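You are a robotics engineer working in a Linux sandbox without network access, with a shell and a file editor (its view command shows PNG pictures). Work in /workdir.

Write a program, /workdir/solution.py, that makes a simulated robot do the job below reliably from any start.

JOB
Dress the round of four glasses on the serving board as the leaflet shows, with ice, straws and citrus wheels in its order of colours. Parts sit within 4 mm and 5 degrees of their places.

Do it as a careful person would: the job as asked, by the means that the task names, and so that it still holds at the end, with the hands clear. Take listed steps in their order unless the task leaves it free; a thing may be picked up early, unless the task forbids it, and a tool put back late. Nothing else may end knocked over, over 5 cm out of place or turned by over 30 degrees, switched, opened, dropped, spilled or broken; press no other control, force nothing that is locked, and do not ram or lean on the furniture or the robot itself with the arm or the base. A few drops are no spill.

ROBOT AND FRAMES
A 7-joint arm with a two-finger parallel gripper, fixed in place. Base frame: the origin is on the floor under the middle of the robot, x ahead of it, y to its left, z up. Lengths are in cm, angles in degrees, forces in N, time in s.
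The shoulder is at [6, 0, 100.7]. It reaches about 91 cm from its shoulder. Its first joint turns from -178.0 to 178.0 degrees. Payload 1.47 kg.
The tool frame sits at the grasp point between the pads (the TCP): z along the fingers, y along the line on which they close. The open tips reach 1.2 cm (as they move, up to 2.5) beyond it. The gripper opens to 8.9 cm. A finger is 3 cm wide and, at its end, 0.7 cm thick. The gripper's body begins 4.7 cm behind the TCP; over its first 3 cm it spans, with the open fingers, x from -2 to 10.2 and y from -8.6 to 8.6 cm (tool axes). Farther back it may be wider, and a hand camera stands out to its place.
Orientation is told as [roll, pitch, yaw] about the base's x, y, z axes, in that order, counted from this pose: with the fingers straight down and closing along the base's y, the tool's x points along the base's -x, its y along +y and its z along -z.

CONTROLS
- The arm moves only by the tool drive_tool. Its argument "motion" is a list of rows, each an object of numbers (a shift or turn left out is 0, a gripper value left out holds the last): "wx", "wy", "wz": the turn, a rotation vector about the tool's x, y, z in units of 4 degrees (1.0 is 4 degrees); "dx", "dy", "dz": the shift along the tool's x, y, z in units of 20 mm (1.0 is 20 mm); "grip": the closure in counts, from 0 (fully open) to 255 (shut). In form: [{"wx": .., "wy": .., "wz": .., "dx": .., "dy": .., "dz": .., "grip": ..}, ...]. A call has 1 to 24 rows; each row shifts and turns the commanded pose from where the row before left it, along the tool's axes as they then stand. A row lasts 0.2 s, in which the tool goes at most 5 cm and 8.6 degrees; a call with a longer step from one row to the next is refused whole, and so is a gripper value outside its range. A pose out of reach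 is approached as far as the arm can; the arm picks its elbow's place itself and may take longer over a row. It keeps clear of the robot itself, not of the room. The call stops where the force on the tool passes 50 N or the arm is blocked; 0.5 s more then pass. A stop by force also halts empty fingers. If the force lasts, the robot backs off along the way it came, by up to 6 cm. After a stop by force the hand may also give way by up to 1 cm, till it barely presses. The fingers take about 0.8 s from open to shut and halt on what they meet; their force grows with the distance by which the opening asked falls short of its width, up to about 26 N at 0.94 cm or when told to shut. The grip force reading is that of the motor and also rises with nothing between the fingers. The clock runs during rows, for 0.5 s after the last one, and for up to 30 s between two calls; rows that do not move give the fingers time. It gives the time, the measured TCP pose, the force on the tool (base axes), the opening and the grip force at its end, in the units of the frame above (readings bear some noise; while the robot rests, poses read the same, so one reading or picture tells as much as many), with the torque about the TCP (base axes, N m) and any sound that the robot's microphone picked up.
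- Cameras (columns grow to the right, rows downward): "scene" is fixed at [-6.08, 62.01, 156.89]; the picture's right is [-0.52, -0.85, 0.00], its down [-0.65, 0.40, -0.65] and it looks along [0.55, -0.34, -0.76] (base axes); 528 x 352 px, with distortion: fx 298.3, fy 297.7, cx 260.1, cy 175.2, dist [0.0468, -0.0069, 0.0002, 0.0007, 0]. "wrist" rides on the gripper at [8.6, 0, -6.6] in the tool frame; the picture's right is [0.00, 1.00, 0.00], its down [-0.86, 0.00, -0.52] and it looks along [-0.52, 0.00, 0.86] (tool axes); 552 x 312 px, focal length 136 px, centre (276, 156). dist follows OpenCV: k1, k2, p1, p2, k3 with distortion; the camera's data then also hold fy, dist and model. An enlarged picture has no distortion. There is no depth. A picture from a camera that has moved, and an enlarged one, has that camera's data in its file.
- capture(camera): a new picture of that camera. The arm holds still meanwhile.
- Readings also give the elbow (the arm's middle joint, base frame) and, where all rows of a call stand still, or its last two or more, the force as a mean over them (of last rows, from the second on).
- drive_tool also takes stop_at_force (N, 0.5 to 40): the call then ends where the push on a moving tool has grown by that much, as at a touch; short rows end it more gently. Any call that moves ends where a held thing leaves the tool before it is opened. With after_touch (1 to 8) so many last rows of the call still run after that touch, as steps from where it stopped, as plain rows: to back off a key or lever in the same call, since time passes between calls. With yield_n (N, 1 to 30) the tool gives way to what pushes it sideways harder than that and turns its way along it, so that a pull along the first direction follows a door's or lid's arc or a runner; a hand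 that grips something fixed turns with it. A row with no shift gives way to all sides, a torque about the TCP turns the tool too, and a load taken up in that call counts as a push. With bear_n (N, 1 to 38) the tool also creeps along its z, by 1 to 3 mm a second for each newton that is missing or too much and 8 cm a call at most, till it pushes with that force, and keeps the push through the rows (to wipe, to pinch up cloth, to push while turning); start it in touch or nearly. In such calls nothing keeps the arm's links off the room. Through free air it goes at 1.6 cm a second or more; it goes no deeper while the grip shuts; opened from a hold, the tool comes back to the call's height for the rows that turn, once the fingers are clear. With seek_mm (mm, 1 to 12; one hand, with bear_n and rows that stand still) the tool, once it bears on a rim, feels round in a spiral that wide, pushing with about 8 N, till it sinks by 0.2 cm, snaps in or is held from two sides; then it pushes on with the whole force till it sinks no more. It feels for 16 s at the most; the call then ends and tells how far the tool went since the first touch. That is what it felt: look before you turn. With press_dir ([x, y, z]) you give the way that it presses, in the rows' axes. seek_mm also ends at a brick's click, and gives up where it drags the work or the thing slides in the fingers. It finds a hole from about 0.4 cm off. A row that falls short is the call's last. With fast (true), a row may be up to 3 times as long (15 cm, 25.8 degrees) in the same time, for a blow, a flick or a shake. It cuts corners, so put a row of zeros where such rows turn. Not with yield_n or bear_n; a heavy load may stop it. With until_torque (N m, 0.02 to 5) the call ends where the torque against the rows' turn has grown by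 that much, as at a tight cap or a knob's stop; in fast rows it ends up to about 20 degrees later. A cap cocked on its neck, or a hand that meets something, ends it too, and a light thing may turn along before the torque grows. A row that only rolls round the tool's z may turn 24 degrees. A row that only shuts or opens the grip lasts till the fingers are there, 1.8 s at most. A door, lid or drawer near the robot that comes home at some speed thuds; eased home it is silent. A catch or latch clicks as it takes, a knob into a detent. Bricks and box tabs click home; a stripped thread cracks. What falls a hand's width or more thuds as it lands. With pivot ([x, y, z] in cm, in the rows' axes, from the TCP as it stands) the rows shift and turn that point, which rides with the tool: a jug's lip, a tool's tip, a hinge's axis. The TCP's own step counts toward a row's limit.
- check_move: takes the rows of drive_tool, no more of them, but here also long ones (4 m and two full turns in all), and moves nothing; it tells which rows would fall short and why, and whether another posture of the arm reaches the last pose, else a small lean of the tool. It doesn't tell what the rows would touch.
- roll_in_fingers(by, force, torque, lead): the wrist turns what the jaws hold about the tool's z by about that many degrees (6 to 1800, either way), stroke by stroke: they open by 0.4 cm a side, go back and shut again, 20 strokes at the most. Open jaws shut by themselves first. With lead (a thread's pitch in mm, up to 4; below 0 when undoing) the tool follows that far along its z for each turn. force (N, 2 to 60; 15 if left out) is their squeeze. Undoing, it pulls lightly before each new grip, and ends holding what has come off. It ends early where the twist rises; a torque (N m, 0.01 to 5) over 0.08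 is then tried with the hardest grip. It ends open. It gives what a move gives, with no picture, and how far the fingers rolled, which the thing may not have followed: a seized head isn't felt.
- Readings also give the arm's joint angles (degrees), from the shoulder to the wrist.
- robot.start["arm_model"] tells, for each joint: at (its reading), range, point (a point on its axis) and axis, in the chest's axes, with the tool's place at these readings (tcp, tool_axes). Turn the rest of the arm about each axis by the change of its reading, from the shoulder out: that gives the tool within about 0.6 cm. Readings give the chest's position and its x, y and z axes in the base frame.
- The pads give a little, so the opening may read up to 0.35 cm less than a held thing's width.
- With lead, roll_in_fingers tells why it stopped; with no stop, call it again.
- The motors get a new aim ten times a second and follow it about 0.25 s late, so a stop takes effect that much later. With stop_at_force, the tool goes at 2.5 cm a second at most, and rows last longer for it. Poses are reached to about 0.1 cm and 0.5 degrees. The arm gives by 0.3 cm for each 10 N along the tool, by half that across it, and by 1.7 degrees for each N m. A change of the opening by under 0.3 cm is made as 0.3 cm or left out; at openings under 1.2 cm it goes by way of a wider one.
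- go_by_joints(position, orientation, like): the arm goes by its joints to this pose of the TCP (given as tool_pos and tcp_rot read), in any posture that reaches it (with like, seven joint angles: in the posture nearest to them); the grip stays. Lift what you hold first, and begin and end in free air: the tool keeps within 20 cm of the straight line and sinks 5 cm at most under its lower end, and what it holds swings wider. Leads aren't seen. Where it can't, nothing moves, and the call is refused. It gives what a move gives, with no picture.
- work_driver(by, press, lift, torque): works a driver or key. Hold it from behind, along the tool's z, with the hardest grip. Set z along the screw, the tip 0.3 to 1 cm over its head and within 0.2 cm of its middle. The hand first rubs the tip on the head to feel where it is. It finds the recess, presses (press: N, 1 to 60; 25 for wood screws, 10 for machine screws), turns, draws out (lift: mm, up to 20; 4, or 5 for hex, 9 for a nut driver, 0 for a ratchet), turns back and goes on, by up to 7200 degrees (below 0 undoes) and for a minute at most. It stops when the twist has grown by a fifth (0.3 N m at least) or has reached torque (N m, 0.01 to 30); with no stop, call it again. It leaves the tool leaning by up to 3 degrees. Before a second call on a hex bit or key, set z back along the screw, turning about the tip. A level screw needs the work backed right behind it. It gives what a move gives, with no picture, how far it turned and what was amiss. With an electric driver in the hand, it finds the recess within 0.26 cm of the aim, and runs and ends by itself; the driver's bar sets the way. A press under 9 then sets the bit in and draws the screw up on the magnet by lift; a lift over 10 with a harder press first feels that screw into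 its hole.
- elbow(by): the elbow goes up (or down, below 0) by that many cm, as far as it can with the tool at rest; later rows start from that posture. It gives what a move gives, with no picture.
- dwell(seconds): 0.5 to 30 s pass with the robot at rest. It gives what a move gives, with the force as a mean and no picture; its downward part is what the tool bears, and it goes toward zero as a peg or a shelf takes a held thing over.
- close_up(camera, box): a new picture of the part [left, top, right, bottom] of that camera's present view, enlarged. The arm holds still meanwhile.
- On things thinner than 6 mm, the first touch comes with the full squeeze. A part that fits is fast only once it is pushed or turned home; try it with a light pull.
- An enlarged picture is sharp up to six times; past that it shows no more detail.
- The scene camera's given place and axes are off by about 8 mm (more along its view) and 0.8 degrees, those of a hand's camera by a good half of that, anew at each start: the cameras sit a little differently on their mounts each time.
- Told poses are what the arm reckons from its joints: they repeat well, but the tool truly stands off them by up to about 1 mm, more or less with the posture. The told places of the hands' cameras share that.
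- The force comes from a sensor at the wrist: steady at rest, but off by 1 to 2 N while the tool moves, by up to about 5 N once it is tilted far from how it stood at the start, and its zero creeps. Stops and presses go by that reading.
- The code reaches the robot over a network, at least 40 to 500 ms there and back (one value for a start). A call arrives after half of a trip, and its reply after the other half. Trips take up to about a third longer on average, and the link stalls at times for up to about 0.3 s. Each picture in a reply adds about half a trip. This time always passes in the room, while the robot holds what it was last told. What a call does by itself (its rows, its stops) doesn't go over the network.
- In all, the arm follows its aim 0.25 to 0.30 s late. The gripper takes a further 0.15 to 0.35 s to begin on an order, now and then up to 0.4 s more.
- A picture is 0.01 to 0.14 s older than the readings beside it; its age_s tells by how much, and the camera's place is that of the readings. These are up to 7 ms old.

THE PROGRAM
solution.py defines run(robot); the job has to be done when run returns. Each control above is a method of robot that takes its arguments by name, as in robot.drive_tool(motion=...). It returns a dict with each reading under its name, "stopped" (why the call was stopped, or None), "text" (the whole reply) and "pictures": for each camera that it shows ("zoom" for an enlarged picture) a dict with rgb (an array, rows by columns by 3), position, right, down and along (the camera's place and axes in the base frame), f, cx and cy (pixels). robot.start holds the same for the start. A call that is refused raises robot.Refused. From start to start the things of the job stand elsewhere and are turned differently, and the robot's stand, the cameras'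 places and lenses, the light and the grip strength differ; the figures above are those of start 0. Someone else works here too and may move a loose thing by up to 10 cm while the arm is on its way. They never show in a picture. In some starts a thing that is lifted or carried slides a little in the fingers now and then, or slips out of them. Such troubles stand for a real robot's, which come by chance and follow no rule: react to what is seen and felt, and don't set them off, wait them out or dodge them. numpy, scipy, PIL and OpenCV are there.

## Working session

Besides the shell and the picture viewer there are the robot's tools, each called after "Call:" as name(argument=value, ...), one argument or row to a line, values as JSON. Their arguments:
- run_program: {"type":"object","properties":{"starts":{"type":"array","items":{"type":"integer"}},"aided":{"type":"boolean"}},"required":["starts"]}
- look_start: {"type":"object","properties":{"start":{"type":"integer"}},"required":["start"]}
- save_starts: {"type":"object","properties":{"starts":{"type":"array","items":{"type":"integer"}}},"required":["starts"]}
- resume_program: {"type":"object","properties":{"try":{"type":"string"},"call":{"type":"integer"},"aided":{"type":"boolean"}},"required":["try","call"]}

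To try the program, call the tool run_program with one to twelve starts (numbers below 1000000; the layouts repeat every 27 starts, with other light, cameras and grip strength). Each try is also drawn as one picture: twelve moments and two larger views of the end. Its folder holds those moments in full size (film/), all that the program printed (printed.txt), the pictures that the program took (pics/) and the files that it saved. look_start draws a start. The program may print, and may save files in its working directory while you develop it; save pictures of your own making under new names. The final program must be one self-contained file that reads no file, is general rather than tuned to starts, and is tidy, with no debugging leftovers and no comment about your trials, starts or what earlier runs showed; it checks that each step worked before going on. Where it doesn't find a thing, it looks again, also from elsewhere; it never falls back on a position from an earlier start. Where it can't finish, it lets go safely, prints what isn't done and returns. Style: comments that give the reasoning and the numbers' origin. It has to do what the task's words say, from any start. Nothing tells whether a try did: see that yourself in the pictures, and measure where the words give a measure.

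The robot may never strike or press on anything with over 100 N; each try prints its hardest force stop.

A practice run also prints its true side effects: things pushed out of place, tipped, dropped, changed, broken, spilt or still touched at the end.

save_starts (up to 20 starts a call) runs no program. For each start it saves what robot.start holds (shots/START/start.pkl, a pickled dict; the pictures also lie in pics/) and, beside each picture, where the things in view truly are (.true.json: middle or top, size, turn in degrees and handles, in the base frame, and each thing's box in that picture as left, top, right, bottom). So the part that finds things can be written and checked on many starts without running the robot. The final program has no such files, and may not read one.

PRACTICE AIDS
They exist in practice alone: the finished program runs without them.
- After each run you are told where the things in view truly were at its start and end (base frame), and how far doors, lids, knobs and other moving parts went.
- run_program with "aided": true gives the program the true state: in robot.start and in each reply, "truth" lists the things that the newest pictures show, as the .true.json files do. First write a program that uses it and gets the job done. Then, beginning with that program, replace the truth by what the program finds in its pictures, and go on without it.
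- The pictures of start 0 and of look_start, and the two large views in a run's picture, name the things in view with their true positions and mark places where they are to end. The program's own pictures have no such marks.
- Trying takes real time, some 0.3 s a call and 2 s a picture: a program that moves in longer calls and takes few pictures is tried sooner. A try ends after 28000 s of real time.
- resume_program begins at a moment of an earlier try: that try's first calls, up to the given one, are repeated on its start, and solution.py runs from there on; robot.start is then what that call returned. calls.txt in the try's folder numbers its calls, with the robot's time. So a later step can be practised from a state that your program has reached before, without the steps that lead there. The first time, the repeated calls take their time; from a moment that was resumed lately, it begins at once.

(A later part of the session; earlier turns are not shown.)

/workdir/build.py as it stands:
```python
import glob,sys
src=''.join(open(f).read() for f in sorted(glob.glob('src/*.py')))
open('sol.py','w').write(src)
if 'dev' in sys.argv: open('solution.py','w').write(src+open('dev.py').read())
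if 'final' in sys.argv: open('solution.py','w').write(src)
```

```bash
cd /workdir && python build.py dev && wc -l src/*.py solution.py && ls runs | tail -5
```

```text
   155 src/a_head.py
   454 src/b_see.py
   121 src/c_glass.py
   104 src/d_ice.py
   176 src/e_garnish.py
   118 src/f_room.py
   298 src/g_arm.py
   272 src/h_find.py
   292 src/i_hand.py
   440 src/j_job.py
  2545 solution.py
  4975 total
037_start1010
037_start1011
037_start1013
037_start1016
037_start1018
```

Call:
run_program(
  starts=[1010,1007,1000,11,1029,1032,1034,1042],
  aided=true,
)

```text
start 1010: the program ran to its end; ended at 1385 s after 883 calls; force stops 0; side effects: none; picture: runs/038_start1010/film.png
truly, at the start (base frame, cm): serving board middle [44.0, 45.2, 75.1], turned -48.0 degrees; collins glass middle [21.1, 52.4, 81.1], turned -101.0 degrees; long ice block middle [27.6, 68.7, 79.0], turned -133.0 degrees; cocktail straw middle [65.5, 19.0, 84.3], turned 132.0 degrees; lime wheel middle [63.7, 26.8, 78.4], turned -48.0 degrees; collins glass middle [44.7, 67.6, 80.7], turned 4.0 degrees; long ice block middle [28.5, 30.7, 78.4], turned 12.0 degrees; cocktail straw middle [56.6, 10.9, 84.3], turned 132.0 degrees; orange wheel middle [53.4, 17.4, 78.4], turned -48.0 degrees; collins glass middle [7.3, 58.8, 81.3], turned 44.0 degrees; long ice block middle [54.7, 47.7, 78.4], turned 96.0 degrees; cocktail straw middle [69.9, 23.0, 84.3], turned 132.0 degrees; collins glass middle [19.9, 71.7, 81.3], turned 86.0 degrees; long ice block middle [26.0, 53.1, 75.4], turned 17.0 degrees; cocktail straw middle [61.0, 14.9, 84.3], turned 132.0 degrees; lemon wheel middle [58.6, 22.1, 78.4], turned -48.0 degrees
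truly, at the end (base frame, cm): serving board middle [44.0, 45.2, 75.1], turned -48.0 degrees; collins glass middle [35.4, 54.8, 81.9], turned 108.0 degrees; long ice block middle [46.8, 42.0, 80.8], turned 132.0 degrees; cocktail straw middle [36.8, 56.0, 85.9], turned 163.0 degrees; lime wheel middle [37.1, 52.9, 88.1], turned 133.0 degrees; collins glass middle [52.6, 35.7, 81.9], turned -90.0 degrees; long ice block middle [35.5, 54.6, 80.8], turned -48.0 degrees; cocktail straw middle [42.6, 49.7, 85.9], turned 101.0 degrees; orange wheel middle [42.8, 46.5, 88.1], turned 130.0 degrees; collins glass middle [41.1, 48.4, 81.9], turned -144.0 degrees; long ice block middle [40.9, 48.0, 80.8], turned 47.0 degrees; cocktail straw middle [48.3, 43.4, 85.9], turned 159.0 degrees; collins glass middle [46.8, 42.0, 81.9], turned -35.0 degrees; long ice block middle [52.6, 35.6, 80.8], turned 41.0 degrees; cocktail straw middle [54.0, 37.1, 85.9], turned 169.0 degrees; lemon wheel middle [54.4, 33.9, 88.1], turned 131.0 degrees
The round is dressed.
calls 883 troubles 2 clock 1385 real 1288

start 1007: the program ran to its end; ended at 1232 s after 882 calls; force stops 0; side effects: none; picture: runs/038_start1007/film.png
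truly, at the start (base frame, cm): serving board middle [53.7, -11.3, 75.1], turned -84.0 degrees; collins glass middle [39.2, 7.8, 81.1], turned -88.0 degrees; long ice block middle [44.0, -21.4, 78.4], turned 92.0 degrees; cocktail straw middle [41.5, -43.4, 84.3], turned 90.0 degrees; lime wheel middle [45.5, -36.4, 78.4], turned -90.0 degrees; collins glass middle [66.9, 22.6, 80.7], turned 131.0 degrees; long ice block middle [38.6, 24.6, 79.0], turned -57.0 degrees; cocktail straw middle [29.5, -43.3, 84.3], turned 90.0 degrees; orange wheel middle [31.5, -36.3, 78.4], turned -90.0 degrees; collins glass middle [28.4, 18.2, 81.0], turned -16.0 degrees; long ice block middle [30.2, 3.6, 75.4], turned -114.0 degrees; cocktail straw middle [47.5, -43.4, 84.3], turned 90.0 degrees; collins glass middle [56.5, 16.4, 81.3], turned 145.0 degrees; long ice block middle [48.8, -51.2, 78.4], turned -175.0 degrees; cocktail straw middle [35.5, -43.4, 84.3], turned 90.0 degrees; lemon wheel middle [38.5, -36.4, 78.4], turned -90.0 degrees
truly, at the end (base frame, cm): serving board middle [53.7, -11.3, 75.1], turned -84.0 degrees; collins glass middle [54.9, -23.9, 81.9], turned -59.0 degrees; long ice block middle [53.2, -7.1, 80.8], turned 95.0 degrees; cocktail straw middle [54.3, 1.6, 85.9], turned 149.0 degrees; lime wheel middle [52.6, -1.1, 88.1], turned 96.0 degrees; collins glass middle [53.2, -7.1, 81.9], turned 62.0 degrees; long ice block middle [52.4, 1.3, 80.8], turned -176.0 degrees; cocktail straw middle [55.2, -6.9, 85.9], turned 162.0 degrees; orange wheel middle [53.5, -9.6, 88.1], turned -85.0 degrees; collins glass middle [54.1, -15.6, 81.9], turned -138.0 degrees; long ice block middle [54.9, -24.1, 80.8], turned 95.0 degrees; cocktail straw middle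 [56.1, -15.5, 85.9], turned 140.0 degrees; collins glass middle [52.4, 1.5, 81.9], turned 95.0 degrees; long ice block middle [54.0, -15.5, 80.8], turned 96.0 degrees; cocktail straw middle [56.8, -23.7, 85.9], turned 150.0 degrees; lemon wheel middle [55.2, -26.4, 88.1], turned 95.0 degrees
The round is dressed.
calls 881 troubles 4 clock 1232 real 1177

start 1000: the program ran to its end; ended at 1029 s after 617 calls; force stops 0; side effects: none; picture: runs/038_start1000/film.png
truly, at the start (base frame, cm): serving board middle [67.5, -3.6, 75.1], turned 95.0 degrees; collins glass middle [77.3, 19.7, 81.0], turned -146.0 degrees; long ice block middle [55.4, 12.5, 78.4], turned 80.0 degrees; cocktail straw middle [57.9, -35.9, 84.3], turned 86.0 degrees; lime wheel middle [62.3, -29.2, 78.4], turned -94.0 degrees; collins glass middle [57.9, 33.3, 81.3], turned 90.0 degrees; long ice block middle [42.7, -4.8, 78.4], turned 15.0 degrees; cocktail straw middle [45.9, -35.0, 84.3], turned 86.0 degrees; orange wheel middle [48.4, -28.2, 78.4], turned -94.0 degrees; collins glass middle [65.8, 21.7, 81.3], turned -21.0 degrees; long ice block middle [43.8, -21.2, 78.4], turned 117.0 degrees; cocktail straw middle [63.8, -36.3, 84.3], turned 86.0 degrees; collins glass middle [81.0, 32.6, 80.7], turned -75.0 degrees; long ice block middle [57.1, -8.8, 78.4], turned -102.0 degrees; cocktail straw middle [51.9, -35.5, 84.3], turned 86.0 degrees; lemon wheel middle [55.4, -28.7, 78.4], turned -94.0 degrees
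truly, at the end (base frame, cm): serving board middle [67.5, -3.6, 75.1], turned 95.0 degrees; collins glass middle [67.0, 0.7, 81.9], turned 134.0 degrees; long ice block middle [67.0, 0.6, 80.8], turned -175.0 degrees; cocktail straw middle [66.6, -16.3, 85.9], turned 112.0 degrees; lime wheel middle [68.3, -13.7, 88.1], turned -86.0 degrees; collins glass middle [68.4, -16.3, 81.9], turned -84.0 degrees; long ice block middle [68.4, -16.2, 80.8], turned 95.0 degrees; cocktail straw middle [65.9, -8.0, 85.9], turned 131.0 degrees; orange wheel middle [67.6, -5.3, 88.1], turned -85.0 degrees; collins glass middle [67.8, -7.9, 81.9], turned 89.0 degrees; long ice block middle [67.7, -7.8, 80.8], turned -85.0 degrees; cocktail straw middle [65.1, 0.6, 85.9], turned 128.0 degrees; collins glass middle [66.4, 9.2, 81.9], turned 170.0 degrees; long ice block middle [66.4, 9.1, 80.8], turned 5.0 degrees; cocktail straw middle [64.6, 9.0, 85.9], turned 149.0 degrees; lemon wheel middle [66.3, 11.8, 88.1], turned -85.0 degrees
The round is dressed.
calls 616 troubles 0 clock 1028 real 945

start 11: the program ran to its end; ended at 914 s after 632 calls; force stops 0; side effects: none; picture: runs/038_start11/film.png
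truly, at the start (base frame, cm): serving board middle [44.0, 45.2, 75.1], turned -48.0 degrees; collins glass middle [21.1, 52.4, 81.1], turned -101.0 degrees; long ice block middle [27.6, 68.7, 79.0], turned -133.0 degrees; cocktail straw middle [65.5, 19.0, 84.3], turned 132.0 degrees; lime wheel middle [63.7, 26.8, 78.4], turned -48.0 degrees; collins glass middle [44.7, 67.6, 80.7], turned 4.0 degrees; long ice block middle [28.5, 30.7, 78.4], turned 12.0 degrees; cocktail straw middle [56.6, 10.9, 84.3], turned 132.0 degrees; orange wheel middle [53.4, 17.4, 78.4], turned -48.0 degrees; collins glass middle [7.3, 58.8, 81.3], turned 44.0 degrees; long ice block middle [54.7, 47.7, 78.4], turned 96.0 degrees; cocktail straw middle [69.9, 23.0, 84.3], turned 132.0 degrees; collins glass middle [19.9, 71.7, 81.3], turned 86.0 degrees; long ice block middle [26.0, 53.1, 75.4], turned 17.0 degrees; cocktail straw middle [61.0, 14.9, 84.3], turned 132.0 degrees; lemon wheel middle [58.6, 22.1, 78.4], turned -48.0 degrees
truly, at the end (base frame, cm): serving board middle [44.0, 45.2, 75.1], turned -48.0 degrees; collins glass middle [35.4, 54.7, 81.9], turned 109.0 degrees; long ice block middle [46.8, 42.1, 80.8], turned 132.0 degrees; cocktail straw middle [36.8, 55.9, 85.9], turned 157.0 degrees; lime wheel middle [37.2, 52.8, 88.1], turned 132.0 degrees; collins glass middle [52.5, 35.8, 81.9], turned -89.0 degrees; long ice block middle [35.4, 54.5, 80.8], turned -48.0 degrees; cocktail straw middle [42.6, 49.7, 85.9], turned 150.0 degrees; orange wheel middle [42.9, 46.4, 88.1], turned 132.0 degrees; collins glass middle [41.1, 48.3, 81.9], turned -139.0 degrees; long ice block middle [41.1, 48.3, 80.8], turned 43.0 degrees; cocktail straw middle [48.3, 43.5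, 85.9], turned 150.0 degrees; collins glass middle [46.9, 42.0, 81.9], turned -36.0 degrees; long ice block middle [52.6, 35.8, 80.8], turned 42.0 degrees; cocktail straw middle [54.1, 37.2, 85.9], turned 166.0 degrees; lemon wheel middle [54.3, 33.9, 88.1], turned 132.0 degrees
The round is dressed.
calls 632 troubles 0 clock 914 real 888

start 1029: the program ran to its end; ended at 1012 s after 677 calls; force stops 0; side effects: none; picture: runs/038_start1029/film.png
truly, at the start (base frame, cm): serving board middle [41.0, 38.2, 75.1], turned -47.0 degrees; collins glass middle [24.3, 55.7, 81.3], turned 170.0 degrees; long ice block middle [32.2, 33.0, 78.4], turned 110.0 degrees; cocktail straw middle [70.3, 16.8, 84.3], turned 140.0 degrees; lime wheel middle [67.5, 24.3, 78.4], turned -40.0 degrees; collins glass middle [15.5, 63.8, 81.3], turned -63.0 degrees; long ice block middle [9.8, 40.4, 75.4], turned 43.0 degrees; cocktail straw middle [62.6, 7.6, 84.3], turned 140.0 degrees; orange wheel middle [58.5, 13.6, 78.4], turned -40.0 degrees; collins glass middle [8.4, 54.2, 81.3], turned -7.0 degrees; long ice block middle [51.2, 1.8, 78.4], turned -11.0 degrees; cocktail straw middle [74.2, 21.4, 84.3], turned 140.0 degrees; collins glass middle [28.3, 67.4, 81.3], turned 11.0 degrees; long ice block middle [47.8, 46.7, 78.4], turned -152.0 degrees; cocktail straw middle [66.5, 12.2, 84.3], turned 140.0 degrees; lemon wheel middle [63.0, 19.0, 78.4], turned -40.0 degrees
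truly, at the end (base frame, cm): serving board middle [41.0, 38.2, 75.1], turned -47.0 degrees; collins glass middle [38.0, 41.3, 81.9], turned 5.0 degrees; long ice block middle [32.2, 47.4, 80.8], turned -47.0 degrees; cocktail straw middle [33.6, 48.8, 85.9], turned 177.0 degrees; lime wheel middle [34.0, 45.6, 88.1], turned 132.0 degrees; collins glass middle [43.7, 35.1, 81.9], turned -151.0 degrees; long ice block middle [49.7, 28.8, 80.8], turned 133.0 degrees; cocktail straw middle [39.5, 42.5, 85.9], turned 157.0 degrees; orange wheel middle [39.8, 39.4, 88.1], turned 133.0 degrees; collins glass middle [32.2, 47.4, 81.9], turned -173.0 degrees; long ice block middle [38.1, 41.3, 80.8], turned -47.0 degrees; cocktail straw middle [45.2, 36.6, 85.9], turned 168.0 degrees; collins glass middle [49.7, 28.9, 81.9], turned -114.0 degrees; long ice block middle [43.7, 35.1, 80.8], turned 133.0 degrees; cocktail straw middle [51.1, 30.2, 85.9], turned 164.0 degrees; lemon wheel middle [51.5, 27.0, 88.1], turned 133.0 degrees
The round is dressed.
calls 677 troubles 0 clock 1012 real 965

start 1032: the program ran to its end; ended at 948 s after 567 calls; force stops 0; side effects: none; picture: runs/038_start1032/film.png
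truly, at the start (base frame, cm): serving board middle [47.4, -8.3, 75.1], turned -86.0 degrees; collins glass middle [36.3, 30.9, 81.3], turned -59.0 degrees; long ice block middle [50.2, 15.9, 79.0], turned -44.0 degrees; cocktail straw middle [52.2, -42.9, 84.3], turned 82.0 degrees; lime wheel middle [57.2, -36.5, 78.4], turned -98.0 degrees; collins glass middle [46.5, 28.8, 81.3], turned -138.0 degrees; long ice block middle [59.0, -12.0, 78.4], turned 84.0 degrees; cocktail straw middle [40.3, -41.2, 84.3], turned 82.0 degrees; orange wheel middle [43.3, -34.5, 78.4], turned -98.0 degrees; collins glass middle [60.3, 6.6, 80.7], turned -167.0 degrees; long ice block middle [33.4, -34.2, 78.4], turned 15.0 degrees; cocktail straw middle [58.2, -43.7, 84.3], turned 82.0 degrees; collins glass middle [59.0, 17.4, 81.3], turned 168.0 degrees; long ice block middle [27.4, 15.3, 75.4], turned -109.0 degrees; cocktail straw middle [46.3, -42.0, 84.3], turned 82.0 degrees; lemon wheel middle [50.2, -35.5, 78.4], turned -98.0 degrees
truly, at the end (base frame, cm): serving board middle [47.4, -8.3, 75.1], turned -86.0 degrees; collins glass middle [46.4, 4.4, 81.9], turned -129.0 degrees; long ice block middle [47.2, -4.1, 80.8], turned -175.0 degrees; cocktail straw middle [48.3, 4.6, 85.9], turned 133.0 degrees; lime wheel middle [46.6, 1.9, 88.1], turned 94.0 degrees; collins glass middle [47.1, -4.0, 81.9], turned 46.0 degrees; long ice block middle [47.7, -12.5, 80.8], turned 4.0 degrees; cocktail straw middle [48.9, -4.0, 85.9], turned 131.0 degrees; orange wheel middle [47.2, -6.6, 88.1], turned 93.0 degrees; collins glass middle [47.8, -12.5, 81.9], turned 152.0 degrees; long ice block middle [46.4, 4.3, 80.8], turned 5.0 degrees; cocktail straw middle [49.7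, -12.4, 85.9], turned 132.0 degrees; collins glass middle [48.4, -21.1, 81.9], turned 112.0 degrees; long ice block middle [48.3, -21.1, 80.8], turned 4.0 degrees; cocktail straw middle [50.4, -20.9, 85.9], turned 137.0 degrees; lemon wheel middle [48.6, -23.7, 88.1], turned 94.0 degrees
The round is dressed.
calls 566 troubles 0 clock 947 real 865

start 1034: the program ran to its end; ended at 1423 s after 847 calls; force stops 0; side effects: none; picture: runs/038_start1034/film.png
truly, at the start (base frame, cm): serving board middle [53.7, -11.3, 75.1], turned -84.0 degrees; collins glass middle [39.2, 7.8, 81.1], turned -88.0 degrees; long ice block middle [44.0, -21.4, 78.4], turned 92.0 degrees; cocktail straw middle [41.5, -43.4, 84.3], turned 90.0 degrees; lime wheel middle [45.5, -36.4, 78.4], turned -90.0 degrees; collins glass middle [66.9, 22.6, 80.7], turned 131.0 degrees; long ice block middle [38.6, 24.6, 79.0], turned -57.0 degrees; cocktail straw middle [29.5, -43.3, 84.3], turned 90.0 degrees; orange wheel middle [31.5, -36.3, 78.4], turned -90.0 degrees; collins glass middle [28.4, 18.2, 81.0], turned -16.0 degrees; long ice block middle [30.2, 3.6, 75.4], turned -114.0 degrees; cocktail straw middle [47.5, -43.4, 84.3], turned 90.0 degrees; collins glass middle [56.5, 16.4, 81.3], turned 145.0 degrees; long ice block middle [48.8, -51.2, 78.4], turned -175.0 degrees; cocktail straw middle [35.5, -43.4, 84.3], turned 90.0 degrees; lemon wheel middle [38.5, -36.4, 78.4], turned -90.0 degrees
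truly, at the end (base frame, cm): serving board middle [53.7, -11.3, 75.1], turned -84.0 degrees; collins glass middle [53.2, -7.1, 81.9], turned -64.0 degrees; long ice block middle [53.2, -7.1, 80.8], turned 5.0 degrees; cocktail straw middle [54.4, 1.6, 85.9], turned 150.0 degrees; lime wheel middle [52.6, -1.2, 88.1], turned 95.0 degrees; collins glass middle [54.9, -24.0, 81.9], turned 66.0 degrees; long ice block middle [52.3, 1.3, 80.8], turned -174.0 degrees; cocktail straw middle [55.2, -7.0, 85.9], turned 150.0 degrees; orange wheel middle [53.5, -9.6, 88.1], turned -84.0 degrees; collins glass middle [52.4, 1.4, 81.9], turned -141.0 degrees; long ice block middle [54.8, -24.0, 80.8], turned 96.0 degrees; cocktail straw middle [56.0, -15.4, 85.9], turned 150.0 degrees; collins glass middle [54.1, -15.5, 81.9], turned 91.0 degrees; long ice block middle [54.0, -15.5, 80.8], turned 96.0 degrees; cocktail straw middle [56.8, -23.8, 85.9], turned -30.0 degrees; lemon wheel middle [55.1, -26.5, 88.1], turned 96.0 degrees
The round is dressed.
calls 846 troubles 0 clock 1422 real 1307

start 1042: the program ran to its end; ended at 823 s after 597 calls; force stops 0; side effects: none; picture: runs/038_start1042/film.png
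truly, at the start (base frame, cm): serving board middle [34.5, 40.2, 75.1], turned -43.0 degrees; collins glass middle [3.6, 38.0, 80.7], turned 108.0 degrees; long ice block middle [0.5, 69.6, 75.4], turned -139.0 degrees; cocktail straw middle [66.7, 22.0, 84.3], turned 134.0 degrees; lime wheel middle [64.7, 29.9, 78.4], turned -46.0 degrees; collins glass middle [22.8, 72.2, 80.7], turned 126.0 degrees; long ice block middle [46.4, 5.6, 78.4], turned -77.0 degrees; cocktail straw middle [58.0, 13.8, 84.3], turned 134.0 degrees; orange wheel middle [54.6, 20.2, 78.4], turned -46.0 degrees; collins glass middle [16.3, 64.6, 81.3], turned 160.0 degrees; long ice block middle [41.0, 55.4, 78.4], turned -48.0 degrees; cocktail straw middle [71.0, 26.2, 84.3], turned 134.0 degrees; collins glass middle [35.0, 67.7, 80.7], turned -138.0 degrees; long ice block middle [46.0, 49.5, 78.4], turned -36.0 degrees; cocktail straw middle [62.3, 17.9, 84.3], turned 134.0 degrees; lemon wheel middle [59.7, 25.0, 78.4], turned -46.0 degrees
truly, at the end (base frame, cm): serving board middle [34.5, 40.2, 75.1], turned -43.0 degrees; collins glass middle [25.3, 48.9, 81.9], turned -100.0 degrees; long ice block middle [43.9, 31.5, 80.8], turned 47.0 degrees; cocktail straw middle [26.5, 50.4, 85.9], turned 119.0 degrees; lime wheel middle [27.1, 47.1, 88.1], turned 137.0 degrees; collins glass middle [43.9, 31.6, 81.9], turned 9.0 degrees; long ice block middle [25.3, 48.8, 80.8], turned -43.0 degrees; cocktail straw middle [32.9, 44.6, 85.9], turned 163.0 degrees; orange wheel middle [33.3, 41.5, 88.1], turned 136.0 degrees; collins glass middle [31.5, 43.2, 81.9], turned 14.0 degrees; long ice block middle [37.6, 37.2, 80.8], turned -133.0 degrees; cocktail straw middle [39.1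, 38.7, 85.9], turned 157.0 degrees; collins glass middle [37.6, 37.4, 81.9], turned 86.0 degrees; long ice block middle [31.5, 43.0, 80.8], turned -133.0 degrees; cocktail straw middle [45.1, 33.0, 85.9], turned 164.0 degrees; lemon wheel middle [45.8, 29.8, 88.1], turned 138.0 degrees
The round is dressed.
calls 597 troubles 0 clock 823 real 842
```

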